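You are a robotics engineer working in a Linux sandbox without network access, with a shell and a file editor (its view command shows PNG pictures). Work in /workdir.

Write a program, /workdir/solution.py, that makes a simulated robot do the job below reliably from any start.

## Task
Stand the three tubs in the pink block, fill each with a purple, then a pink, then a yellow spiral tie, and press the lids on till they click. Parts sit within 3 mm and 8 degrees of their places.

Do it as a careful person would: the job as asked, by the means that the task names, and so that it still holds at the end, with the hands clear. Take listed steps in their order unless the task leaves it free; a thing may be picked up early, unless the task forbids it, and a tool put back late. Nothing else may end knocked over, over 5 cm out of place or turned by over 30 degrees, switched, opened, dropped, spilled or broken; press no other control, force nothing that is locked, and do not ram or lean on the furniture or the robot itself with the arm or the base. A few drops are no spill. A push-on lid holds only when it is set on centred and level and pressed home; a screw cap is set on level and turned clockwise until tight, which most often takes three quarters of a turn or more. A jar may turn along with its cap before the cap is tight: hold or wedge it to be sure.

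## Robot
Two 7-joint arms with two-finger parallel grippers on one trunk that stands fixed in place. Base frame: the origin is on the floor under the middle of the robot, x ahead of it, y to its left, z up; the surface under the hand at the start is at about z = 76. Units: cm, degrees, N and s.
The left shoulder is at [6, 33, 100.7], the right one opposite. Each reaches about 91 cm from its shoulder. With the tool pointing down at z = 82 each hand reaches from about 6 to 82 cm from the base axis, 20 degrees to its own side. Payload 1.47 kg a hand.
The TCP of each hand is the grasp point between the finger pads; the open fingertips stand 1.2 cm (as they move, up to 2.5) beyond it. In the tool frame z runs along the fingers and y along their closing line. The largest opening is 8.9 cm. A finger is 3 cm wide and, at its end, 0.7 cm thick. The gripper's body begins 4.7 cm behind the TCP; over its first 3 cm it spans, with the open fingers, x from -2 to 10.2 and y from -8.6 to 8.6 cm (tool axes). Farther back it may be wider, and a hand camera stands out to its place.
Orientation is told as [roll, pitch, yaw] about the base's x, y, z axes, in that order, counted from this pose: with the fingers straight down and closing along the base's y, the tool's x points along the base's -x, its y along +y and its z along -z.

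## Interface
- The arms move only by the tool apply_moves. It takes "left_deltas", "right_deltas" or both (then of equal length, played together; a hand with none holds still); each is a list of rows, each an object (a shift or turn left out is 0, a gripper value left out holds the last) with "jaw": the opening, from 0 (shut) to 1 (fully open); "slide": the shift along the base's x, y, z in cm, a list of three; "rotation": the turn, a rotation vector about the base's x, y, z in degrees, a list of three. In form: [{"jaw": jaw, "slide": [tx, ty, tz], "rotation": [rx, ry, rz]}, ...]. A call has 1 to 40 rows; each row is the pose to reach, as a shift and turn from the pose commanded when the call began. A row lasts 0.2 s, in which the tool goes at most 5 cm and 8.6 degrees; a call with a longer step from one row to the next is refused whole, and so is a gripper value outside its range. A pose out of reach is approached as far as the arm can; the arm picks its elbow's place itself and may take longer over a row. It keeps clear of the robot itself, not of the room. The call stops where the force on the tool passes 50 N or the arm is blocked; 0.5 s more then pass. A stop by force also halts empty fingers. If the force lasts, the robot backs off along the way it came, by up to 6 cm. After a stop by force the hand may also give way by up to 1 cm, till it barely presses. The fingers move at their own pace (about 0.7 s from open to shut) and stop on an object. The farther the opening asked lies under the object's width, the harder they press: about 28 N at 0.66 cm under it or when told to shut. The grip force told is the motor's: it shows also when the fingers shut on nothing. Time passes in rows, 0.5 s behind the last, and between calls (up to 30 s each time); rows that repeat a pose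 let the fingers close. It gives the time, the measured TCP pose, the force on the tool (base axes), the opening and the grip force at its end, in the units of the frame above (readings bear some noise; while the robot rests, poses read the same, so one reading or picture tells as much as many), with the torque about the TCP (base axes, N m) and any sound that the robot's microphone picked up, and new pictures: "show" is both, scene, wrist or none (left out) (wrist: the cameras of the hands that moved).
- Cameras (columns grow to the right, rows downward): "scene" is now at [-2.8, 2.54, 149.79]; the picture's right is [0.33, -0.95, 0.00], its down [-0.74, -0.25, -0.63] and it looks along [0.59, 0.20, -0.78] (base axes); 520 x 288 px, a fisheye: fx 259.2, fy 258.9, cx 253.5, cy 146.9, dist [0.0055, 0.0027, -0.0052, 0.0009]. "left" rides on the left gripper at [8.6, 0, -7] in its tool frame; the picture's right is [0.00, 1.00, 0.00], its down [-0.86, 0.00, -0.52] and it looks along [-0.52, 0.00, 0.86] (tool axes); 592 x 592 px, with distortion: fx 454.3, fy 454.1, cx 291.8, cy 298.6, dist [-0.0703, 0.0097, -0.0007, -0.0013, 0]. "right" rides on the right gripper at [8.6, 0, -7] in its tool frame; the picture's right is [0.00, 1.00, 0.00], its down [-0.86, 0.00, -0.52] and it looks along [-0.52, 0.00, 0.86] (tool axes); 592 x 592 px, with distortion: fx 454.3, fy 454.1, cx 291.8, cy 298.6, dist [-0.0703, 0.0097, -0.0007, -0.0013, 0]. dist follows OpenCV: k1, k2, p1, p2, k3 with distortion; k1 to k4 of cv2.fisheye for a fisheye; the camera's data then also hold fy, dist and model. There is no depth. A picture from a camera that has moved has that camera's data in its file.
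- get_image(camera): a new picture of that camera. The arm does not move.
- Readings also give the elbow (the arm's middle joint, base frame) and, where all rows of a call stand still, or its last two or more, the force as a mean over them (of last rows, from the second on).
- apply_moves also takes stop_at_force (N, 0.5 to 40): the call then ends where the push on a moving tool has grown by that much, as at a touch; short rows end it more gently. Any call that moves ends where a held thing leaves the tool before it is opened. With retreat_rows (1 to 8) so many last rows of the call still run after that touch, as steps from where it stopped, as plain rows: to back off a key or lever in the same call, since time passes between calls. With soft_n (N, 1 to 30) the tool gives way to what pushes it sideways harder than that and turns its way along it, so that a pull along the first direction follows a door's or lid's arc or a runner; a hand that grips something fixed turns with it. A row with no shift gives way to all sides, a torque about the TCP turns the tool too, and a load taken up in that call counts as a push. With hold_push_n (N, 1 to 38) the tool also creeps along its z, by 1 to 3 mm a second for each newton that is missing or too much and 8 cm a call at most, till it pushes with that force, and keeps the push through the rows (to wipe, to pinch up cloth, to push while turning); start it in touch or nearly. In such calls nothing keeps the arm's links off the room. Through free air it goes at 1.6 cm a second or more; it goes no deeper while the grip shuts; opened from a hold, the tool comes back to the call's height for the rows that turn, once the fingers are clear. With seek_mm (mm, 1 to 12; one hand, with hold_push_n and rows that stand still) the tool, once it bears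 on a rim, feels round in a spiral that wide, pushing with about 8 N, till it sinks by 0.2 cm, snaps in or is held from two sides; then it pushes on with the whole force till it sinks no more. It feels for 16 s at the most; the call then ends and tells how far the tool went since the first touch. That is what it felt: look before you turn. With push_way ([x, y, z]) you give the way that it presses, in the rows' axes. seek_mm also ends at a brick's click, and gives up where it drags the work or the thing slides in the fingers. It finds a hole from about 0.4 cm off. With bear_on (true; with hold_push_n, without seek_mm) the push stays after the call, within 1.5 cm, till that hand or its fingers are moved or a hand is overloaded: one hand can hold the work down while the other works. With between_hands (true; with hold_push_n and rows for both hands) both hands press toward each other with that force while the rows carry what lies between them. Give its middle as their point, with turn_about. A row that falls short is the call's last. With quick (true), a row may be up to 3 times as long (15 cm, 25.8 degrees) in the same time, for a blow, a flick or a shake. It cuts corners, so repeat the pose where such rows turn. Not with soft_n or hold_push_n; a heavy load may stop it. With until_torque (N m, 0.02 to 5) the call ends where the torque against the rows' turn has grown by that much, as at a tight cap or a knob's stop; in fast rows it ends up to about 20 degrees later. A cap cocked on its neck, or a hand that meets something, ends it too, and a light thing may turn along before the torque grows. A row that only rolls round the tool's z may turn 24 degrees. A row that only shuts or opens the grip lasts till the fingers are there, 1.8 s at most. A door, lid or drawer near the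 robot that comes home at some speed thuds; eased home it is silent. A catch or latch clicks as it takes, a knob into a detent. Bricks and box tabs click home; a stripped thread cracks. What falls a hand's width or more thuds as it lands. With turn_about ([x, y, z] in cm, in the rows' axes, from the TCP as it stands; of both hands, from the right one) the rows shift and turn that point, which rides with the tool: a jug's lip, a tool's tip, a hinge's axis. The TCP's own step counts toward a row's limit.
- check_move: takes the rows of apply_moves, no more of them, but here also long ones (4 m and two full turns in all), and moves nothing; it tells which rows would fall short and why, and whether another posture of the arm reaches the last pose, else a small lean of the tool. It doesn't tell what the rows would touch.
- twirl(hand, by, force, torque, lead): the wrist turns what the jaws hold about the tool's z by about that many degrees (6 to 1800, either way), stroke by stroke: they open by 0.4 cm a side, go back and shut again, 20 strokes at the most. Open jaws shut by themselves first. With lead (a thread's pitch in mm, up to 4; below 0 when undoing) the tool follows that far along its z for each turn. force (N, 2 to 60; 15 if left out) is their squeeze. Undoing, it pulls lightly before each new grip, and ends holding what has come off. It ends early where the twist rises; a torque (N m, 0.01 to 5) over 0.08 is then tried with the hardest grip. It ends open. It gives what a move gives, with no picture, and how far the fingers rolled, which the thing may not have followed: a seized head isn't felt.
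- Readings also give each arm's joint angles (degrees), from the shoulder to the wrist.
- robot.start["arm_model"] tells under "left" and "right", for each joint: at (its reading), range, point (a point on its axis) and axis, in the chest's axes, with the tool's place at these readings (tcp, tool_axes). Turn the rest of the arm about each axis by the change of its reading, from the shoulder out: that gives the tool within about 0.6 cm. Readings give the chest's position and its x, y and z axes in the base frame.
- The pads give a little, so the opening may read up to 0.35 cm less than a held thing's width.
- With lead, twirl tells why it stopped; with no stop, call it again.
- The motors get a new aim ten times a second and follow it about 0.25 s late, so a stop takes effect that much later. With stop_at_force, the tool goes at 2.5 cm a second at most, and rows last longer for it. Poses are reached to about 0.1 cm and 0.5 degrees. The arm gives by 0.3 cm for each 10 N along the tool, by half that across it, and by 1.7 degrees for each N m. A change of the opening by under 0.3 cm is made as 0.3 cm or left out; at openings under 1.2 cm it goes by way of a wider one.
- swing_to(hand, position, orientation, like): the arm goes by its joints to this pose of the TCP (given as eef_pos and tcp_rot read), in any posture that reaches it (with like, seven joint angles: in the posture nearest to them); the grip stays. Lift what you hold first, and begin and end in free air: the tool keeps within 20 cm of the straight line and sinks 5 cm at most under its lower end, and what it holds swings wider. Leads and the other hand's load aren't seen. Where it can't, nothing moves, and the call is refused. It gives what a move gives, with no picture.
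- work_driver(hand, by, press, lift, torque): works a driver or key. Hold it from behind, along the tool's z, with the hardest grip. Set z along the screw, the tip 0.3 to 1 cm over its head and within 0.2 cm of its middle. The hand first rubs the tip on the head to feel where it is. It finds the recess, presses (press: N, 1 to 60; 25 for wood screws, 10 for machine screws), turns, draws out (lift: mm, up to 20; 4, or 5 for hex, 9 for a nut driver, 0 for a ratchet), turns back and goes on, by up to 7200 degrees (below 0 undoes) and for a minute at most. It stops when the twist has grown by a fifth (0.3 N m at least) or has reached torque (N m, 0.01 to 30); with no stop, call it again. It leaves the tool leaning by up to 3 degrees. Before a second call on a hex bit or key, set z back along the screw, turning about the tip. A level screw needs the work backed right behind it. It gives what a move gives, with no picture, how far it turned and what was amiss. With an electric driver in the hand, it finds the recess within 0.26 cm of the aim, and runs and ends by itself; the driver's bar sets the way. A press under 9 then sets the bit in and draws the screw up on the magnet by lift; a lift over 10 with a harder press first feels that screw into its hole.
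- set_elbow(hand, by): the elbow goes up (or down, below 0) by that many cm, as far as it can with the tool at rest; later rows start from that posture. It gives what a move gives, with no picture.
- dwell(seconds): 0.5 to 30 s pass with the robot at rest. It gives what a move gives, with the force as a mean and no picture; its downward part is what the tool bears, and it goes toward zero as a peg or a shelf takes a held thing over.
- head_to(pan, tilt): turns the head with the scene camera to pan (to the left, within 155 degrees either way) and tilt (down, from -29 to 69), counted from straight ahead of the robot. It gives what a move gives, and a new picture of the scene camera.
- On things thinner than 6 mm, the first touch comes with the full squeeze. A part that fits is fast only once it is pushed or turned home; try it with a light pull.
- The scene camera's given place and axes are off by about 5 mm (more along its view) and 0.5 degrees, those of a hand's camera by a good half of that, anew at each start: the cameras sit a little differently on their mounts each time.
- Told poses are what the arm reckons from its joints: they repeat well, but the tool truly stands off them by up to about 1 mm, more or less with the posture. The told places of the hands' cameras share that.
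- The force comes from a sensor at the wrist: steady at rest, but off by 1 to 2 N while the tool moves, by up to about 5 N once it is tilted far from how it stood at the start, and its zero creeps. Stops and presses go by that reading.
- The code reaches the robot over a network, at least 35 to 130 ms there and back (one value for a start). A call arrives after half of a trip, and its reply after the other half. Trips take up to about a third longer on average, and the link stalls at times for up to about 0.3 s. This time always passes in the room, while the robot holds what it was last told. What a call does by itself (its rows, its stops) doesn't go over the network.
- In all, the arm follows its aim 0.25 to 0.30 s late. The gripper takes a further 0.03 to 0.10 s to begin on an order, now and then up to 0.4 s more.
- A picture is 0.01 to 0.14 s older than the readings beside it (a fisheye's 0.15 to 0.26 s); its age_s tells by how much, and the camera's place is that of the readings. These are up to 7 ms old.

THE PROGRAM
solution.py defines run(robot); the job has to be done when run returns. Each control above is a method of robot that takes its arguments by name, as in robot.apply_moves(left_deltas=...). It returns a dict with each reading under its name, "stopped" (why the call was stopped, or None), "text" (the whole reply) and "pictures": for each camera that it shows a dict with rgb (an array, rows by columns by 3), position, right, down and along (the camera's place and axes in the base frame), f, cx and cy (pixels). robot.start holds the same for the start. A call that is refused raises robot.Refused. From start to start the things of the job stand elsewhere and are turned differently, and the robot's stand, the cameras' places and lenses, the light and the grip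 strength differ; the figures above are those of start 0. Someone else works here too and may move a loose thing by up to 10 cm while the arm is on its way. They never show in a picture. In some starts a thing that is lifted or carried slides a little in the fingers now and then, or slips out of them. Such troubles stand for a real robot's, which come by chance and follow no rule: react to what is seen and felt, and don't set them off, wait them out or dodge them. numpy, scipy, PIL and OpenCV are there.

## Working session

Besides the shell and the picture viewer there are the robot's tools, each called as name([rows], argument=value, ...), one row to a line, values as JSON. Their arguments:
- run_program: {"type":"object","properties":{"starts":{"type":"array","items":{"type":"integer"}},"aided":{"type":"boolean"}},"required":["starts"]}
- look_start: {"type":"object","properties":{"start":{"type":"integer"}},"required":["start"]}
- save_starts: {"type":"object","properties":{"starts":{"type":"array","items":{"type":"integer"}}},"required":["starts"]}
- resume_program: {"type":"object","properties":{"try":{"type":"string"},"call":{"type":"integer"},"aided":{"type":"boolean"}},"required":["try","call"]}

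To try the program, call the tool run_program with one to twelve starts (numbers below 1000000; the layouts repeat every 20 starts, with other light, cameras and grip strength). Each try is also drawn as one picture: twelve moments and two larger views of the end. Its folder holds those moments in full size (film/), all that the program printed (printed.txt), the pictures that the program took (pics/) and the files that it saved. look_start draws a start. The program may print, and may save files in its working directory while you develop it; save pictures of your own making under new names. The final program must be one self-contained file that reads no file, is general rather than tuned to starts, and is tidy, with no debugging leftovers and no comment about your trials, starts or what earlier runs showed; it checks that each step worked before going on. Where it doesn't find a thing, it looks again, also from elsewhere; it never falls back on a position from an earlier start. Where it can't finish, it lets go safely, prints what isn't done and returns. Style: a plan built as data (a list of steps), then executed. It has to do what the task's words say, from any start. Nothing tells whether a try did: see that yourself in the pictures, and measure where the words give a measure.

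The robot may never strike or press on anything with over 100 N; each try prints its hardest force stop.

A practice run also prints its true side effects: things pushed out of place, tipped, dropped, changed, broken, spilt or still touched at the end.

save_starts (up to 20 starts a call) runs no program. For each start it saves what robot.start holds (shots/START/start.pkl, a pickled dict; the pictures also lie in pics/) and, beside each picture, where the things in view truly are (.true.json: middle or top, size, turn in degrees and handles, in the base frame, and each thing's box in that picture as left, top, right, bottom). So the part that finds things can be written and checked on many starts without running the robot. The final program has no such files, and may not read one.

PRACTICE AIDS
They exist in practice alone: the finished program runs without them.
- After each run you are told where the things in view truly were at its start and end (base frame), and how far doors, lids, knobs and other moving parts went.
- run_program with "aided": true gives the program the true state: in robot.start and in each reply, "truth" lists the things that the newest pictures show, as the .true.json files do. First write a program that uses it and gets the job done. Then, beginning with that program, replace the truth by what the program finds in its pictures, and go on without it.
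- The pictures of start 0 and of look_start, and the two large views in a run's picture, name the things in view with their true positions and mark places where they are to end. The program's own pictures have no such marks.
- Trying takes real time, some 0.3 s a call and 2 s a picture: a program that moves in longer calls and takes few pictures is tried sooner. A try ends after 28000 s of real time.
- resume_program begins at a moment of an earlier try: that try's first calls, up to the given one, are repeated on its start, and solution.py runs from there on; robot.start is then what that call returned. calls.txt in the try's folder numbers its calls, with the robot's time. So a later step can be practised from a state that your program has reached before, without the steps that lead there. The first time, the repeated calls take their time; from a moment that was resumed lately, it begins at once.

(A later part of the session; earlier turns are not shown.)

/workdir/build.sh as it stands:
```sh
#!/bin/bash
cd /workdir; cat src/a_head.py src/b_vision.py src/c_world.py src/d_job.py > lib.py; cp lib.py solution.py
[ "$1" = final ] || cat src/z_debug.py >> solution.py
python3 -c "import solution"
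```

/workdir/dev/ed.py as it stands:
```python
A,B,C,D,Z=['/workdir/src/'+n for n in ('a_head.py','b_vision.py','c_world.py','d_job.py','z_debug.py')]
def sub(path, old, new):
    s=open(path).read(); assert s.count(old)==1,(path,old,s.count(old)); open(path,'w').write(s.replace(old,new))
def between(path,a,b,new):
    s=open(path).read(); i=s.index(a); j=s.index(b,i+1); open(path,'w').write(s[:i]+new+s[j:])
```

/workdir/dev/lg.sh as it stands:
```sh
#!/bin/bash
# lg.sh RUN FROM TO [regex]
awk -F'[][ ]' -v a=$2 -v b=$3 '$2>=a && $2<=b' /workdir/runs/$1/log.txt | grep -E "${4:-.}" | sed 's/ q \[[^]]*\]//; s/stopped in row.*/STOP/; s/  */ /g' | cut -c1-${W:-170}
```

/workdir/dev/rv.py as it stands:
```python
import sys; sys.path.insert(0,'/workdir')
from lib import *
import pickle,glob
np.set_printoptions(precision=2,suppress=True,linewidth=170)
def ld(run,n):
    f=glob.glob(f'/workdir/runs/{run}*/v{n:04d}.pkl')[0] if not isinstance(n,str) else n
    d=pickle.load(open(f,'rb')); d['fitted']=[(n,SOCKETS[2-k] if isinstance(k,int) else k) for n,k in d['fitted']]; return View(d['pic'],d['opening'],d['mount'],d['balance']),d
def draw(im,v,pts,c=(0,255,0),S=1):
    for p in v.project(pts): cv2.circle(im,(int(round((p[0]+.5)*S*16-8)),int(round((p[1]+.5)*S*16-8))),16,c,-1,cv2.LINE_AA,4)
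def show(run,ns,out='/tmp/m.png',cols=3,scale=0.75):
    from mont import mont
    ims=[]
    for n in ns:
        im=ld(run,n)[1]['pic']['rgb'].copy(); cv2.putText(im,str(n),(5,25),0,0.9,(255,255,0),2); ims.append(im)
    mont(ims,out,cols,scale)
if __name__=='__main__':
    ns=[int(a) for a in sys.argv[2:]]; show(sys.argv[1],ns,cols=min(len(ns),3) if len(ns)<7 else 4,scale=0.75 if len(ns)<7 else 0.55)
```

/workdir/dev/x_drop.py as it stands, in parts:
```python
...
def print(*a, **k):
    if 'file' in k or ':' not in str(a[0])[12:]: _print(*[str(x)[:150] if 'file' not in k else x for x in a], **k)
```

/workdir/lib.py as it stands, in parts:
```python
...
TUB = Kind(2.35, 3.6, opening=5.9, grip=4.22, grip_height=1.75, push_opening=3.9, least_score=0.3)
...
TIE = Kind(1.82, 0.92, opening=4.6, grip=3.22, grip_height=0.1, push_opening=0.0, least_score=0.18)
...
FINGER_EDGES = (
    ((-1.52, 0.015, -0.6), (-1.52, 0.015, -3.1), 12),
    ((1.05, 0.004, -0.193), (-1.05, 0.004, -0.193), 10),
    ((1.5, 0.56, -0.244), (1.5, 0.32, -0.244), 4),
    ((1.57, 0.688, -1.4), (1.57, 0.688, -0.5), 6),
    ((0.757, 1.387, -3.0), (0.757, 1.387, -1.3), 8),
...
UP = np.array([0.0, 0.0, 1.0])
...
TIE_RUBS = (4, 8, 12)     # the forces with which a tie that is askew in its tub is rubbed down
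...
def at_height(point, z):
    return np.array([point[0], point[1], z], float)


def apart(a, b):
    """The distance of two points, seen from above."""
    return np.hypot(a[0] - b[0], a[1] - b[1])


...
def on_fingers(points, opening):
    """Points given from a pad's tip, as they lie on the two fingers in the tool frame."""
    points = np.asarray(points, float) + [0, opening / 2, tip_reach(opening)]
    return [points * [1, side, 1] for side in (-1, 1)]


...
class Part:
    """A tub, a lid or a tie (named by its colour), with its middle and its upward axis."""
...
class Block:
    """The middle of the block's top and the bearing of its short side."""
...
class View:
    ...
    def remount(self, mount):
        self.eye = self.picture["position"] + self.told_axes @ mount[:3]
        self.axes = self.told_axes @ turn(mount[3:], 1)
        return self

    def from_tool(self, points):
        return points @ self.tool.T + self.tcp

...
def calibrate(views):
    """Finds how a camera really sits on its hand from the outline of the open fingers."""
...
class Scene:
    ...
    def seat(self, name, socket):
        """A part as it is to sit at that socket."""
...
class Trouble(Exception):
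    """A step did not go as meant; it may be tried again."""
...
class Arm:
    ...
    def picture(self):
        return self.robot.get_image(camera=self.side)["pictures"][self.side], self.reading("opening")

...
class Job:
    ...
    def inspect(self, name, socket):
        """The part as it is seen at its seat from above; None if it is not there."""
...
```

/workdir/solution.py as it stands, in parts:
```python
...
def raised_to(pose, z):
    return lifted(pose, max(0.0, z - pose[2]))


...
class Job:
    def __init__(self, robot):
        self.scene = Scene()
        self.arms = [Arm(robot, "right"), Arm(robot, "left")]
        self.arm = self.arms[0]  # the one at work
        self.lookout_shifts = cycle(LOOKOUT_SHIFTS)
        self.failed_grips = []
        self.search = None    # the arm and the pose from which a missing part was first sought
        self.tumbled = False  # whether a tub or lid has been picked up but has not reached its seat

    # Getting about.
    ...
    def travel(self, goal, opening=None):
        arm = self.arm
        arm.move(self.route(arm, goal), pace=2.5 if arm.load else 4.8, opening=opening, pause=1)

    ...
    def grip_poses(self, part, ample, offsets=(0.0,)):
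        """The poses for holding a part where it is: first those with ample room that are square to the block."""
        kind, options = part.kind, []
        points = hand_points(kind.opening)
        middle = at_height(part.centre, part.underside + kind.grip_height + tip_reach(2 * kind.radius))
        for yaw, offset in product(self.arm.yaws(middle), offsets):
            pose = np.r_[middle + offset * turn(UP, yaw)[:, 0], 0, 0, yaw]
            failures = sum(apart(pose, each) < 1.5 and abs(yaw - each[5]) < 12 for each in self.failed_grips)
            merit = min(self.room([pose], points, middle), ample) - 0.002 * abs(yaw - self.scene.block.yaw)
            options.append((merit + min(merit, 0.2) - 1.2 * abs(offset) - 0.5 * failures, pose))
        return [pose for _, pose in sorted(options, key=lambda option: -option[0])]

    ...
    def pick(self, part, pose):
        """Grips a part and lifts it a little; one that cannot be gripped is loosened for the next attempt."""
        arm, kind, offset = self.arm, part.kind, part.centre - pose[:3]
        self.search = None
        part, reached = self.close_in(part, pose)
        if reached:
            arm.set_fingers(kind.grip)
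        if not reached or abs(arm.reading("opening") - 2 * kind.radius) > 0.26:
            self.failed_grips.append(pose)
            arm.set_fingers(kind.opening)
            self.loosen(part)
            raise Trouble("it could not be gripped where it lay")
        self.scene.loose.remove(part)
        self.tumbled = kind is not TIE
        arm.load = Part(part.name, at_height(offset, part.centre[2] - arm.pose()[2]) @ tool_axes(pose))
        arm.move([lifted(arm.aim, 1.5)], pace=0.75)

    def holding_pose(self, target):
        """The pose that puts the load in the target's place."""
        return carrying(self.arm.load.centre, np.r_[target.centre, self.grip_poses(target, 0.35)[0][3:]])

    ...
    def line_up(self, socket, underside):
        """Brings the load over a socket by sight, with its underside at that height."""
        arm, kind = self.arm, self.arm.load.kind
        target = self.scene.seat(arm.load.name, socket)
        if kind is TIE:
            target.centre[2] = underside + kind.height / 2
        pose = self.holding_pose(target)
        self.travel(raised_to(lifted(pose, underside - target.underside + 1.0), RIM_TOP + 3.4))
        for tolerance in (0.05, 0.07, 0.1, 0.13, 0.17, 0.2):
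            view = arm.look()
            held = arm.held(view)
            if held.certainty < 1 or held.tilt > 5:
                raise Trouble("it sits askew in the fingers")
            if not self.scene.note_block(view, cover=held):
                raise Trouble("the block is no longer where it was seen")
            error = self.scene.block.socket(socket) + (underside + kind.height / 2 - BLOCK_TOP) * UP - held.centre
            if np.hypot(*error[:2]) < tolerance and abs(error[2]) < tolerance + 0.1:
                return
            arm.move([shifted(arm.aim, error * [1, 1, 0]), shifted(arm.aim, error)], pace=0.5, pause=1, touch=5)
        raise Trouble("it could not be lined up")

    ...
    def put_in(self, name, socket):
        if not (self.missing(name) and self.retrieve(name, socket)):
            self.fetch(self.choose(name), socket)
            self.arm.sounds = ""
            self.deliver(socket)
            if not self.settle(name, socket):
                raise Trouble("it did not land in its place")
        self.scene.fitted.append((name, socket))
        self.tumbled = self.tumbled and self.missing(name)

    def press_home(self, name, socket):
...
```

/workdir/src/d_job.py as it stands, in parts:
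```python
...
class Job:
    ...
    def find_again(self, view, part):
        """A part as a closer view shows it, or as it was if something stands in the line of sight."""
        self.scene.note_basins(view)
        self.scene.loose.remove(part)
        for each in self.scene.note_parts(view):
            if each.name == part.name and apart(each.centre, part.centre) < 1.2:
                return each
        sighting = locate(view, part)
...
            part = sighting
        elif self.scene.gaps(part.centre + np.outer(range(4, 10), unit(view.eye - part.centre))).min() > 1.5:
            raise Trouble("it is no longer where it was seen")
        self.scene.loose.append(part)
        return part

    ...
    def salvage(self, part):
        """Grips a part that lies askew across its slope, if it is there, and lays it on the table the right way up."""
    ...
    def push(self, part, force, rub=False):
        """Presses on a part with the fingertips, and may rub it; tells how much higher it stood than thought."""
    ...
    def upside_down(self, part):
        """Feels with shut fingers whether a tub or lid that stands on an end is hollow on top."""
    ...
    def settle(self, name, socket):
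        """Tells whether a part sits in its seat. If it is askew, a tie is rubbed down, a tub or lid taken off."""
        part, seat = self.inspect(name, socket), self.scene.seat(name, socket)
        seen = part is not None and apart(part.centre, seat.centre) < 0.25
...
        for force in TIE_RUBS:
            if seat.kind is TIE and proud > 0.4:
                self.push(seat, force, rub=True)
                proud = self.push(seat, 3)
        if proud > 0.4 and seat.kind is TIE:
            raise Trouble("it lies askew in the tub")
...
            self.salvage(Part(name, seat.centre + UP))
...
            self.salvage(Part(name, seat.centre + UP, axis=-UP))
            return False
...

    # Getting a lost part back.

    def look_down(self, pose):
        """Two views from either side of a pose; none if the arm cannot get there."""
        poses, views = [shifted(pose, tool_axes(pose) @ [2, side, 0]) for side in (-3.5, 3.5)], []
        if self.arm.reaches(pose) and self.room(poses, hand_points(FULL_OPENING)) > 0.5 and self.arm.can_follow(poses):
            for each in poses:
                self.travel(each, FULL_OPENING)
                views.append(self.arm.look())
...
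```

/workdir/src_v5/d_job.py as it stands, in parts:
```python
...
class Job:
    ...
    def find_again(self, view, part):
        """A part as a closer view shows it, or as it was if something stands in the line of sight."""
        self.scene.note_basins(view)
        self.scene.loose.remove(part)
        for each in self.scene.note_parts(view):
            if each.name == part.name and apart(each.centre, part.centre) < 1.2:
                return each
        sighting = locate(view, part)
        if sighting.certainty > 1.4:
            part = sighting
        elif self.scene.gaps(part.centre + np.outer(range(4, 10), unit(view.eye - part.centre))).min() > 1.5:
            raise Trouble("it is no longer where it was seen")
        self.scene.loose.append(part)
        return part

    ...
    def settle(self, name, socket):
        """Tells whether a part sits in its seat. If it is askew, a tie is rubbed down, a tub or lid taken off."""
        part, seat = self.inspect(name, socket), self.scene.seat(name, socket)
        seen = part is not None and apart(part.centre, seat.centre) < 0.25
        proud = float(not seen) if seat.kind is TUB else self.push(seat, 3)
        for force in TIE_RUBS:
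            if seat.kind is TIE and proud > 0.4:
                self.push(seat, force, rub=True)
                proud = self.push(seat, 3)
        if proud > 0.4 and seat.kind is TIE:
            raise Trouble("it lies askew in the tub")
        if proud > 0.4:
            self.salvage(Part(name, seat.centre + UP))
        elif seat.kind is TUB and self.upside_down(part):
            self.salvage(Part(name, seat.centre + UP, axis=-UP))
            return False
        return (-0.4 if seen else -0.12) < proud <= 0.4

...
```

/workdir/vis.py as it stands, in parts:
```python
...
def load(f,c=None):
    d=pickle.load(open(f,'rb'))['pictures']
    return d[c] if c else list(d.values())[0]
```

```bash
cd /workdir; python3 - <<'E'
import sys; sys.path.insert(0,'dev')
from ed import *
sub(D,"""        if sighting.certainty > 1.4:
""","""        if sighting.certainty > 0.8 + apart(sighting.centre, part.centre):
""")
between(D,"        proud = float(not seen)","    # Getting a lost part back.","""        proud = 0.0 if seen and seat.kind is TUB else self.push(seat, 3)
        for force in TIE_RUBS:
            if seat.kind is TIE and proud > 0.4:
                self.push(seat, force, rub=True)
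                proud = self.push(seat, 3)
        if proud > 0.4 and seat.kind is TIE:
            raise Trouble("it lies askew in the tub")
        seated = (-0.4 if seen else -0.12) < proud <= 0.4
        if proud > 0.4 or seat.kind is TUB and not seated:
            self.salvage(Part(name, seat.centre + UP))
        elif seat.kind is TUB and self.upside_down(seat):
            self.salvage(Part(name, seat.centre + UP, axis=-UP))
            return False
        return seated

""")
E
./build.sh; W=420 dev/lg.sh 026_start252 20 50 'note_block|held|inspect|find_again|!!|salv'| cut -c1-160; grep -h "block middle" /dev/null; python3 dev/rv.py 026_start252 26 33 41; sed -n 358,400p src/b_vision.py; grep -n "def find_steps" -A22 src/b_vision.py
```

```text
[24 39.9] find_again -> <tub [63.81 -3.41 77.8 ] s0.46 t0.0 err[0.41 0.09 0. ] ttilt 0>
[26 43.7] find_again -> <tub [63.92 -3.39 77.8 ] s0.41 t0.0 err[0.52 0.11 0. ] ttilt 0>
[31 51.8] locate_held -> <tub [59. 6.97 81.63] s0.69 t0.8 err[0.2 0.17 0.33] ttilt 0>
[31 51.8] note_block -> <block [58.34 14.57 78.28] 9.8 s0.19>
[33 54.6] locate_held -> <tub [59.69 6.82 80.28] s0.73 t0.5 err[0.19 0.12 0.28] ttilt 0>
[33 54.6] note_block -> <block [58.43 14.44 78.04] 9.9 s0.06>
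[35 56.8] locate_held -> <tub [59.8 6.77 80.02] s0.76 t0.6 err[0.1 0.07 0.32] ttilt 0>
[35 56.8] note_block -> <block [58.4 14.44 78.05] 9.9 s0.06>
[41 66.6] note_block -> None
[41 66.6] inspect -> <tub [59.93 6.96 78.45] s0.31 t0.0 err[0.33 0.16 0.05] ttilt 0>
[41 66.6] >> salvage ( <tub [59.75 6.76 79.45] s1.00 t0.0 err[ 0.15 -0.04 1.05] ttilt 0>)
[50 84.8] !! salvage it lay askew
[50 84.8] !! put_in it lay askew
def block_edges(view, block, covers, reach):
    """Searches near the block's outline: the edges found, their normals, which are sound and which in sight."""
    points, outward = block.outline()
    pixels, across = view.normals(points, np.cross(outward, UP), outward)
    found, strength = find_steps(np.ascontiguousarray(view.rgb[..., 0]), pixels, across, reach)
    # A side that is seen almost edge-on has its foot too close to its top to tell them apart.
    side_width = np.sum((view.project(points + (TABLE - BLOCK_TOP) * UP) - pixels) * across, 1)
    visible = view.seen(points, covers) & view.seen(points + 0.3 * outward, covers)
    visible &= (side_width < 1) | (side_width > 12)
    return found, across, visible & (strength > 4), visible


def fit_block(view, block, covers, reaches):
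    """Refines the block's pose on its edges; the score counts edges found less edges missed."""
    values = start = np.r_[at_height(block.top, BLOCK_TOP), block.yaw]
    for reach in reaches:
        found, across, used, visible = block_edges(view, Block(values[:3], values[3]), covers, reach)
        if used.sum() < 30:
            return Block(values[:3], values[3])

        def gaps(guess):
            return np.sum((view.project(Block(guess[:3], guess[3]).outline()[0]) - found) * across, 1)[used]

        def misfit(guess):
            scaled = 3 * gaps(guess) / reach
            return np.r_[np.sign(scaled) * np.sqrt(np.log1p(scaled ** 2)), (guess - start) / [0.3, 0.3, 0.04, 1.0]]

        values = least_squares(misfit, values).x
    score = (np.sum(np.abs(gaps(values)) < 1.0) - 0.4 * visible.sum()) / len(visible)
    return Block(values[:3], values[3], score * (abs(values[2] - BLOCK_TOP) < 0.3))


def blobs(mask, chart, least_area):
    """The outlines of a chart's patches, in cm, largest first."""
    mask = cv2.morphologyEx(np.uint8(mask > 0.5), cv2.MORPH_OPEN, np.ones((3, 3)))
    outlines = cv2.findContours(mask, cv2.RETR_EXTERNAL, cv2.CHAIN_APPROX_NONE)[0]
    outlines = [np.float32(each[:, 0, ::-1] * chart.cell + chart.low) for each in outlines]
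    return sorted((each for each in map(cv2.convexHull, outlines) if cv2.contourArea(each) > least_area),
                  key=cv2.contourArea, reverse=True)


def spot_blocks(view, chart, covers):
    """The block fitted to each large pink patch, from either end, since a patch may be cut off."""
102:def find_steps(image, pixels, across, reach):
103-    """Where the image falls most steeply along each normal within reach, and how steeply."""
104-    offsets = np.arange(-reach - 2, reach + 2.01, 0.5)
105-    profiles = sample(image, pixels[:, None] + offsets[:, None] * across[:, None])
106-    fall = -2 * gaussian_filter1d(profiles, 1.6, axis=1, order=1)
107-    rows, best = np.arange(len(pixels)), fall[:, 4:-4].argmax(1) + 4
108-    before, peak, after = fall[rows, best - 1], fall[rows, best], fall[rows, best + 1]
109-    shift = offsets[best] + 0.25 * (before - after) / np.minimum(before - 2 * peak + after, -1e-6)
110-    inside = (pixels.min(1) > reach + 3) & (pixels.max(1) < min(image.shape) - reach - 4)
111-    return pixels + shift[:, None] * across, peak * (inside & (peak >= before) & (peak >= after))
112-
113-
114-def calibrate(views):
115-    """Finds how a camera really sits on its hand from the outline of the open fingers."""
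116-    edges = [np.linspace(a, b, count) for a, b, count in FINGER_EDGES]
117-    along = np.concatenate([np.gradient(edge, axis=0) for edge in edges])
118-    view = views[0].remount(np.zeros(6))
119-    points = view.from_tool(np.concatenate(on_fingers(np.concatenate(edges), view.opening)))
120-    tangents = np.concatenate([-along * [1, -1, 1], along]) @ view.tool.T
121-    inward = np.cross(tangents, points - view.eye)
122-    image = np.mean([each.grey for each in views], 0)
123-
124-    across = view.normals(points, tangents, inward)[1]
```

View /tmp/m.png

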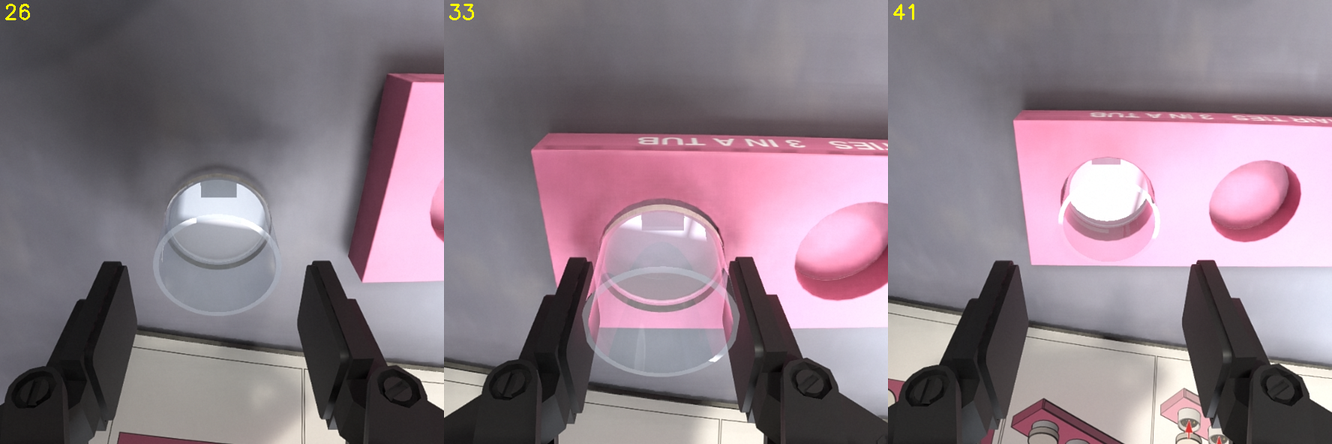

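```bash
cd /workdir; sed -n 114,149p src/b_vision.py; cat > dev/t_calerr.py <<'E'
import glob,re,numpy as np,collections,sys
out=[]
for run in sorted(glob.glob('/workdir/runs/0*')):
    if int(run.split('/')[-1][:3])<int(sys.argv[1]): continue
    try: L=open(run+'/log.txt').read().split('\n')
    except: continue
    cal=[];E=collections.defaultdict(list)
    for l in L:
        m=re.match(r'\[(\d+) \S+ pic (\w+)',l)
        if m: side=m[2]
        m=re.match(r'\[(\d+) \S+ calibrate -> (.*)',l)
        if m: cal.append(m[2])
        m=re.match(r'\[(\d+) \S+ find_again -> <(\w+) .* err\[([^]]*)\] ttilt 0',l)
        if m: E[side].append([float(a) for a in m[3].split()])
    for side,c in zip(('right','left'),cal):
        if E[side]: out.append((round(float(np.median(np.hypot(*np.array(E[side]).T[:2]))),2),run[-12:],side,len(E[side]),c))
out.sort(reverse=True); print(len(out)); [print(*o) for o in out[:14]]; print(out[len(out)//2])
E
python3 dev/t_calerr.py 14
```

```text
def calibrate(views):
    """Finds how a camera really sits on its hand from the outline of the open fingers."""
    edges = [np.linspace(a, b, count) for a, b, count in FINGER_EDGES]
    along = np.concatenate([np.gradient(edge, axis=0) for edge in edges])
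    view = views[0].remount(np.zeros(6))
    points = view.from_tool(np.concatenate(on_fingers(np.concatenate(edges), view.opening)))
    tangents = np.concatenate([-along * [1, -1, 1], along]) @ view.tool.T
    inward = np.cross(tangents, points - view.eye)
    image = np.mean([each.grey for each in views], 0)

    across = view.normals(points, tangents, inward)[1]
    shifts = box_points((-1, -1, -1), (1, 1, 1), 0.08) * [1, 1, 1.8]
    pixels = view.project(points - (shifts @ view.told_axes.T)[:, None])
    soft = gaussian_filter(np.log(image + 10), 1.5)
    contrast = sample(soft, pixels - 4 * across) - sample(soft, pixels + 4 * across)
    mount = np.r_[shifts[np.clip(contrast, -0.7, 0.7).mean(1).argmax()], 0, 0, 0]
    likely_error = np.array([0.2, 0.2, 0.45, 0.25, 0.25, 0.25])
    for reach in (7, 4, 2):
        pixels, across = view.remount(mount).normals(points, tangents, inward)
        found, strength = find_steps(image, pixels, across, reach)

        def misfit(guess):
            gaps = np.sum((view.remount(guess).project(points) - found) * across, 1)
            return np.r_[gaps[strength > 4], 0.4 * guess / likely_error]

        mount = least_squares(misfit, mount, loss="soft_l1", f_scale=reach / 3).x
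    return mount


def white_balance(views):
    """The gains that turn the table, which fills most of these views, grey."""
    pixels = np.concatenate([view.rgb[view.clear > 0][::7] for view in views])
    dull = pixels[(np.ptp(pixels, axis=1) < 0.3 * pixels.max(1)) & (pixels.max(1) < 245)]
    tint = np.median(dull / dull.mean(1, keepdims=True), 0)
    return 1 / tint

112
0.48 026_start252 right 2 [ 0.05  0.25  0.34 -0.1   0.1   0.12]
0.22 021_start222 left 12 [ 0.05  0.2  -0.7   0.    0.21  0.22]
0.21 027_start257 right 2 [ 0.29  0.38 -0.    0.08  0.06  0.05]
0.21 019_start222 left 12 [ 0.05  0.2  -0.7  -0.01  0.22  0.22]
0.2 027_start254 left 40 [ 0.23 -0.02 -0.49  0.1  -0.1   0.06]
0.19 020_start222 left 6 [ 0.06  0.2  -0.7  -0.01  0.21  0.22]
0.18 025_start241 left 10 [-0.27 -0.05 -0.16 -0.08 -0.01 -0.07]
0.17 027_start246 left 31 [-0.12  0.22 -0.23  0.01  0.22 -0.07]
0.17 026_start242 right 6 [ 0.1   0.19 -0.04  0.14 -0.35 -0.1 ]
0.17 018_start217 left 9 [-0.28  0.19 -0.36  0.05  0.07 -0.02]
0.16 023_start220 left 12 [0.05 0.23 0.43 0.1  0.2  0.14]
0.16 022_start217 left 12 [-0.27  0.19 -0.37  0.07  0.03 -0.01]
0.16 016_start212 right 2 [-0.02  0.02  0.23 -0.07  0.   -0.  ]
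0.16 016_start210 left 52 [ 0.07  0.    0.06  0.1  -0.02 -0.02]
(0.09, '026_start243', 'right', 4, '[-0.28  0.23 -0.63  0.2  -0.24  0.2 ]')
```

```bash
cd /workdir; ls runs/026_start252/v*.pkl | head -4; W=1500 dev/lg.sh 026_start252 0 26 'note_parts' | grep -o '<[^>]*>' | cut -c1-90; cat > /tmp/c.py <<'E'
import sys; sys.path.insert(0,'/workdir/dev')
from rv import *
fs=sorted(glob.glob('/workdir/runs/026_start252/v*.pkl'))
vs=[ld('',f)[0] for f in fs[:2]]
m=calibrate(vs); print(m, [v.opening for v in vs])
edges = np.concatenate([np.linspace(a, b, count) for a, b, count in FINGER_EDGES])
ims=[]
for v in vs+[ld('026_start252',26)[0]]:
    v.remount(m); im=cv2.resize(v.picture['rgb'],None,fx=2,fy=2,interpolation=cv2.INTER_CUBIC)
    draw(im,v,v.from_tool(np.concatenate(on_fingers(edges,v.opening))),S=2); ims.append(im[660:1100])
cv2.imwrite('/tmp/m.png',np.vstack(ims)[...,::-1])
E
python3 /tmp/c.py
```

```text
runs/026_start252/v0005.pkl
runs/026_start252/v0007.pkl
runs/026_start252/v0012.pkl
runs/026_start252/v0014.pkl
<tub [44.57 10.07 77.8 ] s0.63 t0.0 err[-0.13 0.17 0. ] ttilt 0>
<tub [43.98 17.6 77.8 ] s0.60 t0.0 err[-0.12 0.2 0. ] ttilt 0>
<lid [30.64 15.68 76.62] s0.90 t0.0 err[-0.16 0.18 0.03] ttilt 0>
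<lid [33.34 2.67 76.62] s0.87 t0.0 err[-0.16 0.27 0.03] ttilt 0>
<yellow [46.82 51.53 76.88] s0.34 t0.0 ?>
<tub [63.27 -3.21 77.8 ] s0.56 t0.0 err[-0.13 0.29 0. ] ttilt 0>
<yellow [38.92 -8.87 76.88] s0.33 t0.0 err[-0.28 0.43 -0.02] ttilt 0>
<lid [35.49 27.13 76.62] s0.83 t0.0 err[-0.21 0.13 0.03] ttilt 0>
<yellow [ 47.21 -16.99 76.88] s0.32 t0.0 err[ 0.21 0.11 -0.02] ttilt 0>
<pink [ 45.79 -10.15 76.88] s0.29 t0.0 err[-0.11 0.25 -0.02] ttilt 0>
<purple [47.01 40.63 76.88] s0.25 t0.0 err[-0.29 0.33 -0.02] ttilt 0>
<purple [50.86 46.14 76.88] s0.24 t0.0 err[-0.34 0.24 -0.02] ttilt 0>
<pink [40.66 42.47 76.88] s0.24 t0.0 err[-0.14 0.27 -0.02] ttilt 0>
<pink [ 41.16 -20.23 76.88] s0.22 t0.0 err[ 0.26 -0.03 -0.02] ttilt 0>
<purple [ 36.28 -15.1 76.88] s0.19 t0.0 err[ 0.18 0.3 -0.02] ttilt 0>
<tub [63.81 -3.41 77.8 ] s0.46 t0.0 err[0.41 0.09 0. ] ttilt 0>
<tub [63.92 -3.39 77.8 ] s0.41 t0.0 err[0.52 0.11 0. ] ttilt 0>
[ 0.05  0.25  0.34 -0.1   0.1   0.12] [8.88, 8.88]
```

View /tmp/m.png

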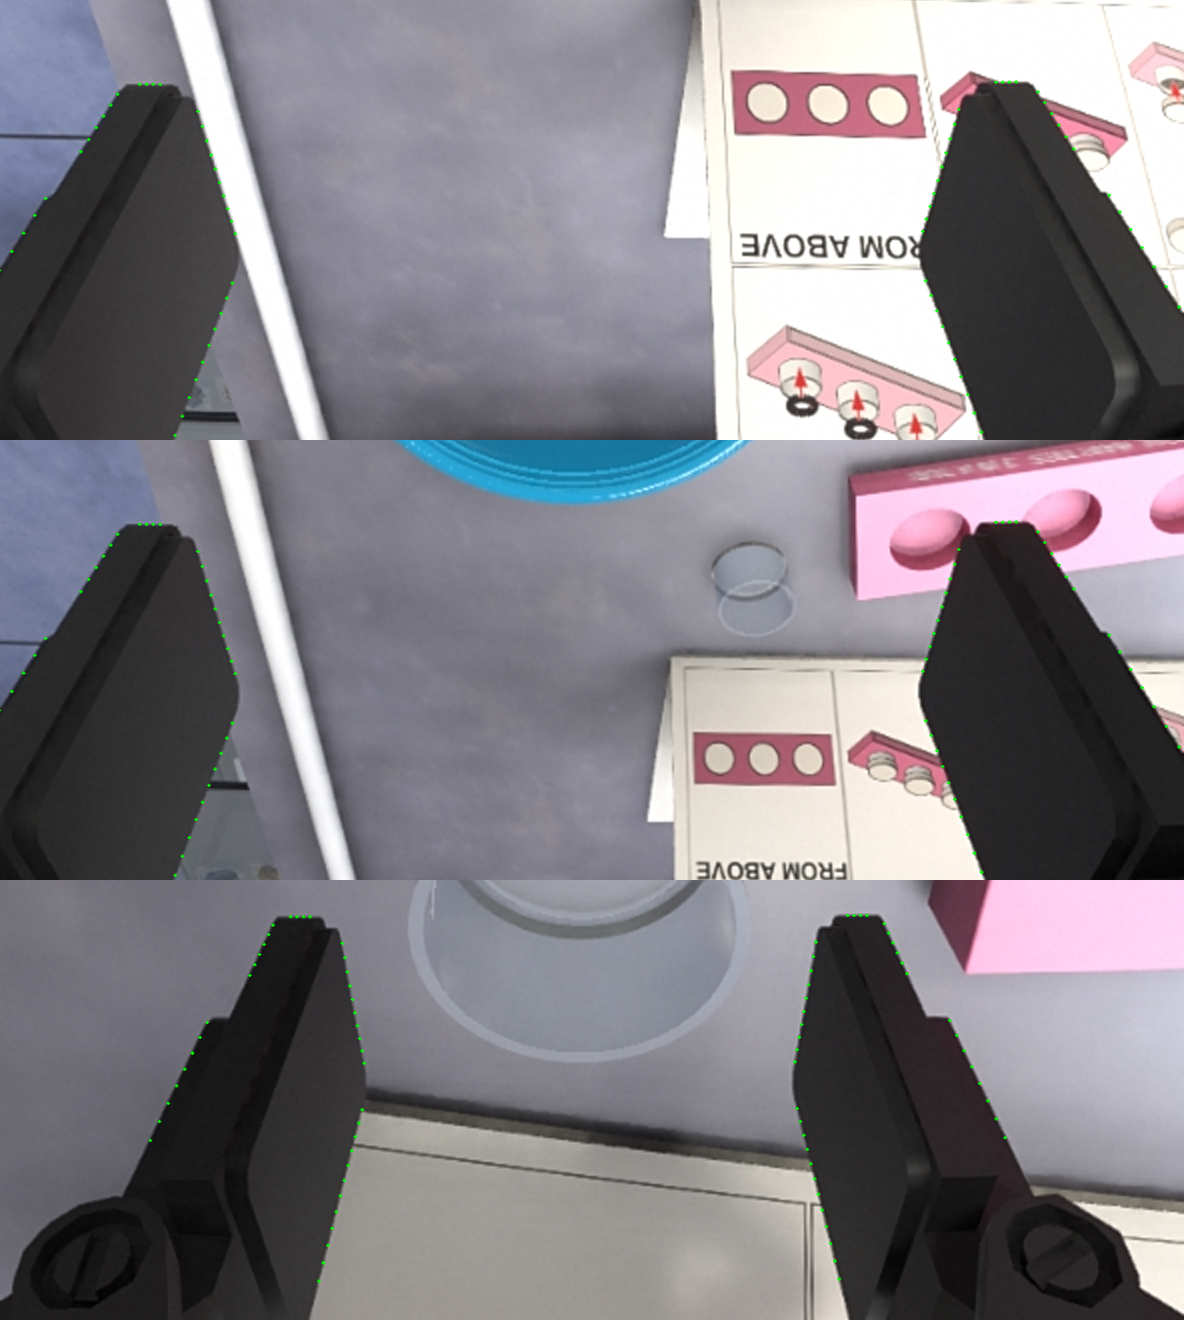

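```bash
cd /workdir; cat > /tmp/c2.py <<'E'
import sys,re,inspect; sys.path.insert(0,'/workdir/dev')
from rv import *
import lib
src=inspect.getsource(lib.fit_block).replace('0.04, 1.0','2.0, 1.0').replace('< 0.3))','< 3))').replace('def fit_block','def free_fit')
exec(src,vars(lib))
run='026_start252'
for f in sorted(glob.glob(f'/workdir/runs/{run}/v*.pkl'))[:26]:
    v,d=ld('',f)
    T=[t for t in d['truth'] if 'block' in t['name']]
    if not T: continue
    b=lib.free_fit(v,Block(at_height(T[0]['centre'],78),9.8),[],(14,10,5,2))
    print(f[-8:-4],d['side'],v.tcp.round(1),'err',b.top-at_height(T[0]['centre'],78),round(b.score,2),'f',round(v.picture['f'],1),'age',v.picture.get('age_s'))
E
python3 /tmp/c2.py; W=220 dev/lg.sh 026_start252 0 34 ' mv ' | cut -c1-130
```

```text
0005 right [ 54.  -14.  107.9] err [-0.41 -0.08  0.44] 0.07 f 454.3 age 0.101
0007 right [ 31.9 -14.  111.9] err [-0.45  0.06  0.21] 0.08 f 454.3 age 0.107
0012 left [ 38.  48. 112.] err [0. 0. 0.] 0.0 f 454.3 age 0.104
0014 left [ 55.   42.  107.9] err [ 0.    0.15 -0.31] 0.09 f 454.3 age 0.083
0016 left [ 48.   18.1 111. ] err [-0.14  0.35 -0.25] 0.35 f 454.3 age 0.107
0018 left [ 29.9  16.1 109.9] err [-0.17  0.46 -0.45] 0.36 f 454.3 age 0.079
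0024 right [63.2 -3.1 88. ] err [0.1  0.07 0.33] 0.12 f 454.3 age 0.099
0026 right [63.9 -3.4 82.8] err [0.11 0.09 0.3 ] 0.08 f 454.3 age 0.09
0031 right [59.2  7.  83.6] err [0.14 0.16 0.3 ] 0.25 f 454.3 age 0.112
0033 right [59.9  6.9 82.2] err [0.13 0.12 0.32] 0.22 f 454.3 age 0.112
0035 right [60.   6.8 82. ] err [0.11 0.12 0.3 ] 0.21 f 454.3 age 0.095
0041 right [59.7  6.7 87.1] err [-0.54  0.23  1.11] 0.14 f 454.3 age 0.092
0053 right [48.8  2.3 96. ] err [0.07 0.13 0.29] 0.37 f 454.3 age 0.105
0056 right [47.4 -1.5 96. ] err [0.04 0.09 0.29] 0.22 f 454.3 age 0.104
0058 right [46.3  5.4 95.9] err [0.08 0.15 0.31] 0.44 f 454.3 age 0.094
0067 left [48.9  2.4 88. ] err [ 0.05  0.2  -0.21] 0.25 f 454.3 age 0.094
0069 left [48.7  2.3 82.8] err [ 0.1   0.18 -0.17] 0.17 f 454.3 age 0.111
0074 left [59.6  6.9 83.6] err [ 0.05  0.13 -0.15] 0.25 f 454.3 age 0.098
0076 left [59.5  6.8 82.2] err [ 0.01  0.13 -0.1 ] 0.24 f 454.3 age 0.094
0078 left [59.4  6.8 82.3] err [ 0.02  0.12 -0.1 ] 0.24 f 454.3 age 0.084
0082 left [59.5  6.9 87.3] err [-0.01  0.12 -0.1 ] 0.31 f 454.3 age 0.09
0088 left [44.4 10.1 88. ] err [ 0.01  0.13 -0.17] 0.4 f 454.3 age 0.108
0090 left [44.5 10.  82.8] err [ 0.03  0.13 -0.11] 0.17 f 454.3 age 0.079
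0095 left [58.1 14.7 83.6] err [ 0.    0.12 -0.11] 0.32 f 454.3 age 0.109
0097 left [58.  14.4 82.2] err [-0.01  0.12 -0.12] 0.29 f 454.3 age 0.087
0099 left [58.1 14.5 82.2] err [-0.02  0.11 -0.11] 0.3 f 454.3 age 0.101
[1 3.5] mv l 11 [32.08, 51.94, 112.04] [-0.2, -0.1, 54.7] F [0.1, 0.3, 0.0] o 8.88 0.0 
[2 4.3] mv r 1 [41.22, -21.04, 102.58] [0.3, -0.2, 0.1] F [-0.1, 0.0, 0.5] o 8.88 0.1 
[3 5.7] mv r 0 [41.27, -21.01, 102.55] [0.1, 0.1, 0.2] F [-0.2, 0.1, 0.1] o 8.88 0.0 
[4 7.8] mv r 7 [54.03, -13.98, 107.96] [0.1, 0.1, 0.2] F [-0.2, 0.4, 0.0] o 8.88 0.0 
[6 9.9] mv r 7 [31.95, -14.05, 111.99] [0.1, 0.1, 0.2] F [-0.1, 0.0, 0.1] o 8.88 0.0 
[8 13.2] mv r 8 [32.01, -49.91, 111.98] [0.2, -0.2, -54.9] F [-0.2, 0.2, -0.3] o 8.88 0.1 
[9 14.8] mv l 1 [32.01, 51.98, 112.03] [-0.2, -0.1, 54.7] F [-0.2, 0.1, -0.4] o 8.88 0.1 
[10 16.4] mv l 0 [31.98, 52.0, 111.95] [-0.2, 0.1, 54.9] F [-0.3, 0.2, 0.2] o 8.88 0.1 
[11 17.7] mv l 3 [38.02, 48.0, 111.97] [0.1, 0.0, 40.2] F [-0.3, 0.3, 0.0] o 8.88 0.0 
[13 19.5] mv l 5 [55.04, 41.96, 107.94] [0.1, 0.0, 24.9] F [-0.2, 0.1, -0.2] o 8.88 0.0 
[15 21.9] mv l 8 [48.02, 17.97, 111.02] [0.0, 0.0, -0.1] F [0.0, 0.3, -0.1] o 8.88 0.1 
[17 23.5] mv l 5 [29.96, 16.01, 109.98] [0.0, -0.1, -0.1] F [0.0, 0.4, 0.0] o 8.88 0.0 
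[19 33.2] mv l 8 [32.02, 52.06, 111.96] [0.0, 0.0, 55.2] F [-0.3, 0.1, -0.1] o 8.88 0.1 
[20 34.8] mv r 1 [32.04, -50.02, 111.99] [0.2, -0.2, -54.9] F [0.0, 0.1, 0.0] o 8.88 0.0 
[21 36.2] mv r 0 [32.0, -49.96, 111.97] [0.0, 0.0, -54.8] F [-0.1, 0.0, 0.0] o 8.88 0.1 
[23 39.9] mv r 14 [63.27, -3.14, 88.02] [-0.1, 0.0, 9.4] F [-0.2, 0.1, 0.3] o 5.88 0.1 
[25 43.7] mv r 14 [63.9, -3.43, 82.84] [-0.1, 0.0, 9.3] F [0.1, 0.7, -0.1] o 5.88 0.1 
[27 46.2] mv r 8 [63.91, -3.43, 80.05] [-0.1, 0.0, 9.3] F [0.1, 0.2, 0.4] o 5.88 0.0 
[28 48.1] mv r 2 [63.91, -3.43, 80.05] [-0.1, 0.0, 9.3] F [-0.1, 0.1, 0.2] o 4.64 13.7 
[29 49.0] mv r 2 [63.97, -3.44, 81.55] [-0.1, 0.0, 9.3] F [-0.4, -0.1, -0.3] o 4.64 13.4 
[30 51.8] mv r 8 [59.3, 6.97, 83.61] [0.0, 0.1, 10.8] F [-0.3, 0.1, 0.0] o 4.64 13.9 
[32 54.6] mv r 6 [59.98, 6.82, 82.24] [0.0, 0.0, 10.8] F [-0.2, 0.5, 0.1] o 4.64 13.6 
[34 56.8] mv r 3 [60.11, 6.8, 82.0] [0.0, 0.1, 10.8] F [-0.2, 0.3, 0.4] o 4.64 13.4 
```

```bash
cd /workdir; cat > dev/t_zoff.py <<'E'
import glob,re,numpy as np,collections,sys
out={}
for run in sorted(glob.glob('/workdir/runs/0*')):
    if int(run.split('/')[-1][:3])<int(sys.argv[1]): continue
    try: L=open(run+'/log.txt').read().split('\n')
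    except: continue
    E=collections.defaultdict(list);P=collections.defaultdict(list);B=collections.defaultdict(list); step=''
    for l in L:
        m=re.match(r'\[(\d+) \S+ pic (\w+)',l)
        if m: side=m[2]
        m=re.match(r'\[(\d+) \S+ >> (put_in|press_home)',l)
        if m: step=m[2]
        m=re.match(r'\[(\d+) \S+ locate_held -> <(tub|lid) .* err\[([^]]*)\]',l)
        if m: E[side].append(float(m[3].split()[2]))
        m=re.match(r'\[(\d+) \S+ push -> (\S+)',l)
        if m and step=='put_in' and abs(float(m[2]))<0.55: P[side].append(float(m[2]))
        m=re.match(r'\[(\d+) \S+ note_block -> <block .* s([-\d.]+)',l)
        if m: B[side].append(float(m[2]))
    for side in ('right','left'):
        if E[side] or P[side]: out[run.split('start')[1],side]=(round(float(np.median(E[side])),2) if E[side] else np.nan, round(float(np.median(P[side])),2) if P[side] else np.nan, len(P[side]), min(B[side]))
a=np.array(list(out.values())); print(len(a),'held z err mean/std',np.nanmean(a[:,0]),np.nanstd(a[:,0]),'push',np.nanmean(a[:,1]),np.nanstd(a[:,1]))
ok=np.isfinite(a[:,:2]).all(1); print('corr',np.corrcoef(a[ok,:2].T)[0,1])
for k,v in sorted(out.items(),key=lambda kv:-np.nanmax(np.abs(kv[1][:2])))[:14]: print(k,v)
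E
python3 dev/t_zoff.py 8
```

```text
106 held z err mean/std 0.014387755102040815 0.07198449842381192 push 0.045000000000000005 0.06718843437888483
corr -0.01586805320882847
('252', 'right') (0.32, nan, 0, 0.06)
('241', 'left') (-0.23, nan, 0, 0.16)
('200', 'left') (0.21, 0.14, 1, 0.07)
('19', 'left') (0.0, 0.18, 3, 0.11)
('112', 'right') (0.17, nan, 0, 0.17)
('201', 'left') (-0.01, 0.17, 1, 0.15)
('15', 'left') (-0.02, 0.16, 3, 0.1)
('112', 'left') (0.06, 0.15, 3, 0.1)
('17', 'left') (0.04, 0.15, 3, 0.08)
('18', 'left') (-0.04, 0.15, 3, 0.09)
('202', 'left') (-0.08, 0.15, 1, 0.09)
('124', 'left') (-0.01, 0.14, 3, 0.08)
('16', 'left') (-0.02, 0.14, 3, 0.09)
('204', 'left') (0.02, 0.14, 1, 0.09)
```

```bash
cd /workdir; python3 - <<'E'
import sys; sys.path.insert(0,'dev')
from ed import *
sub(D,"""        self.failed_grips = []
""","""        self.tried = []       # the poses used in this step so far; a further attempt prefers others
""")
sub(D,"""            failures = sum(apart(pose, each) < 1.5 and abs(yaw - each[5]) < 12 for each in self.failed_grips)
""","""            failures = sum(apart(pose, each) < 1.5 and abs(yaw - each[5]) < 12 for each in self.tried)
""")
sub(D,"""        self.search = None
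        part, reached""","""        self.search = None
        self.tried.append(pose)
        part, reached""")
sub(D,"""            self.failed_grips.append(pose)
""","")
sub(D,"""        pose = self.holding_pose(target)
        self.travel(raised_to(""","""        pose = self.holding_pose(target)
        self.tried.append(pose)
        self.travel(raised_to(""")
sub(D,"""        self.scene.fitted.append((name, socket))
""","""        self.scene.fitted.append((name, socket))
        self.tried.clear()
""")
E
grep -n "failed_grips" src/*.py dev/x_*.py; ./build.sh
cat > dev/x_blind.py <<'E'

# dev only: seated tubs are never seen, and the first line-up of each step fails
_insp = Job.inspect
Job.inspect = lambda s, name, socket: (lambda p: None if name == 'tub' else p)(_insp(s, name, socket))
_lu, _once = Job.line_up, set()
def _lu2(s, socket, underside):
    _lu(s, socket, underside); key = (s.arm.load.name, socket)
    if key not in _once and key[0] != 'pink':
        _once.add(key); raise Trouble('test')
Job.line_up = _lu2
E
cat dev/x_blind.py >> solution.py
```

```text
(no output)
```

run_program(starts=[270,252], aided=true)

```text
start 270: the program ran to its end; ended at 1164 s after 733 calls; force stops 0; side effects: none; picture: runs/029_start270/film.png
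truly, at the start (base frame, cm): counter display block middle [59.4, 21.5, 77.0], turned -106.0 degrees; tie tub middle [41.9, 16.1, 77.8], turned -122.0 degrees; spiral hair tie middle [43.7, 48.1, 76.9], turned 99.0 degrees; spiral hair tie middle [43.8, -4.7, 76.9], turned 105.0 degrees; spiral hair tie middle [41.0, 58.8, 76.9], turned 133.0 degrees; tie tub middle [63.4, 41.3, 77.8], turned 23.0 degrees; spiral hair tie middle [33.8, -9.3, 76.9], turned 128.0 degrees; spiral hair tie middle [44.6, -11.5, 76.9], turned 162.0 degrees; tie tub middle [61.5, 1.6, 77.8], turned 108.0 degrees; spiral hair tie middle [46.3, 54.4, 76.9], turned 179.0 degrees; spiral hair tie middle [38.4, -14.3, 76.9], turned -175.0 degrees; spiral hair tie middle [37.1, -3.4, 76.9], turned -158.0 degrees; tub lid middle [33.7, 28.7, 76.6], turned 115.0 degrees; tub lid middle [46.1, 33.4, 76.6], turned -60.0 degrees; tub lid middle [32.6, 9.0, 76.6], turned 149.0 degrees; second spiral tie basin middle [39.5, -8.6, 79.0], turned -92.0 degrees
truly, at the end (base frame, cm): counter display block middle [59.5, 21.5, 77.0], turned -106.0 degrees; tie tub middle [59.5, 21.5, 78.4], turned -73.0 degrees; tie tub middle [61.7, 28.9, 78.4], turned 22.0 degrees; tie tub middle [57.2, 13.9, 78.4], turned 102.0 degrees; spiral hair tie middle [61.6, 28.9, 77.5], turned 8.0 degrees; tub lid middle [59.5, 21.5, 80.0], turned 123.0 degrees; tub lid middle [61.7, 28.9, 80.0], turned -58.0 degrees; tub lid middle [57.2, 13.9, 80.0], turned -175.0 degrees; first spiral tie basin middle [40.8, 52.9, 79.0], turned -81.0 degrees; spiral hair tie middle [35.4, 55.0, 76.9], turned 99.0 degrees
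stand a tub in the right socket: test
stand a tub in the middle socket: test
stand a tub in the left socket: test
put a purple tie in the right tub: test
put a purple tie in the middle tub: test
put a purple tie in the left tub: test
put a pink tie in the right tub: it could not be gripped where it lay
put a yellow tie in the right tub: test
put a yellow tie in the middle tub: test
put a yellow tie in the left tub: test
set a lid on the right tub: test
set a lid on the middle tub: test
set a lid on the left tub: test
set a lid on the left tub: the block is no longer where it was seen
set a lid on the left tub: the block is no longer where it was seen
All three tubs are filled and closed.
tilts []

start 252: the program ran to its end; ended at 1108 s after 710 calls; force stops 0; side effects: none; picture: runs/029_start252/film.png
truly, at the start (base frame, cm): counter display block middle [58.2, 14.4, 77.0], turned -80.0 degrees; tie tub middle [44.1, 17.4, 77.8], turned -13.0 degrees; spiral hair tie middle [47.3, 40.3, 76.9], turned 87.0 degrees; spiral hair tie middle [45.9, -10.4, 76.9], turned 107.0 degrees; tie tub middle [63.4, -3.5, 77.8], turned -174.0 degrees; spiral hair tie middle [36.1, -15.4, 76.9], turned 130.0 degrees; spiral hair tie middle [47.0, -17.1, 76.9], turned 164.0 degrees; tie tub middle [44.7, 9.9, 77.8], turned -173.0 degrees; spiral hair tie middle [40.9, -20.2, 76.9], turned -173.0 degrees; spiral hair tie middle [39.2, -9.3, 76.9], turned -156.0 degrees; tub lid middle [35.7, 27.0, 76.6], turned -62.0 degrees; tub lid middle [30.8, 15.5, 76.6], turned 111.0 degrees; tub lid middle [33.5, 2.4, 76.6], turned 81.0 degrees; second spiral tie basin middle [41.8, -14.5, 79.0], turned -90.0 degrees; first spiral tie basin middle [45.4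, 45.8, 79.0], turned -93.0 degrees; leaflet middle [81.5, 12.5, 89.3], turned -92.0 degrees
truly, at the end (base frame, cm): counter display block middle [58.3, 14.4, 77.0], turned -80.0 degrees; tie tub middle [56.9, 22.0, 78.4], turned 3.0 degrees; tie tub middle [59.6, 6.6, 78.4], turned 148.0 degrees; spiral hair tie middle [59.6, 6.8, 77.5], turned 111.0 degrees; tie tub middle [58.3, 14.4, 78.4], turned 137.0 degrees; tub lid middle [56.9, 22.0, 80.0], turned -51.0 degrees; tub lid middle [58.3, 14.4, 80.0], turned 100.0 degrees; tub lid middle [59.6, 6.6, 80.0], turned 97.0 degrees; first spiral tie basin middle [45.4, 45.8, 79.0], turned -93.0 degrees
stand a tub in the right socket: the block is no longer where it was seen
stand a tub in the right socket: test
stand a tub in the middle socket: it is no longer where it was seen
stand a tub in the middle socket: test
stand a tub in the left socket: test
put a purple tie in the right tub: test
put a purple tie in the middle tub: test
put a purple tie in the left tub: test
put a yellow tie in the right tub: test
put a yellow tie in the middle tub: test
put a yellow tie in the left tub: test
set a lid on the right tub: test
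set a lid on the middle tub: test
set a lid on the left tub: test
All three tubs are filled and closed.
tilts []
```

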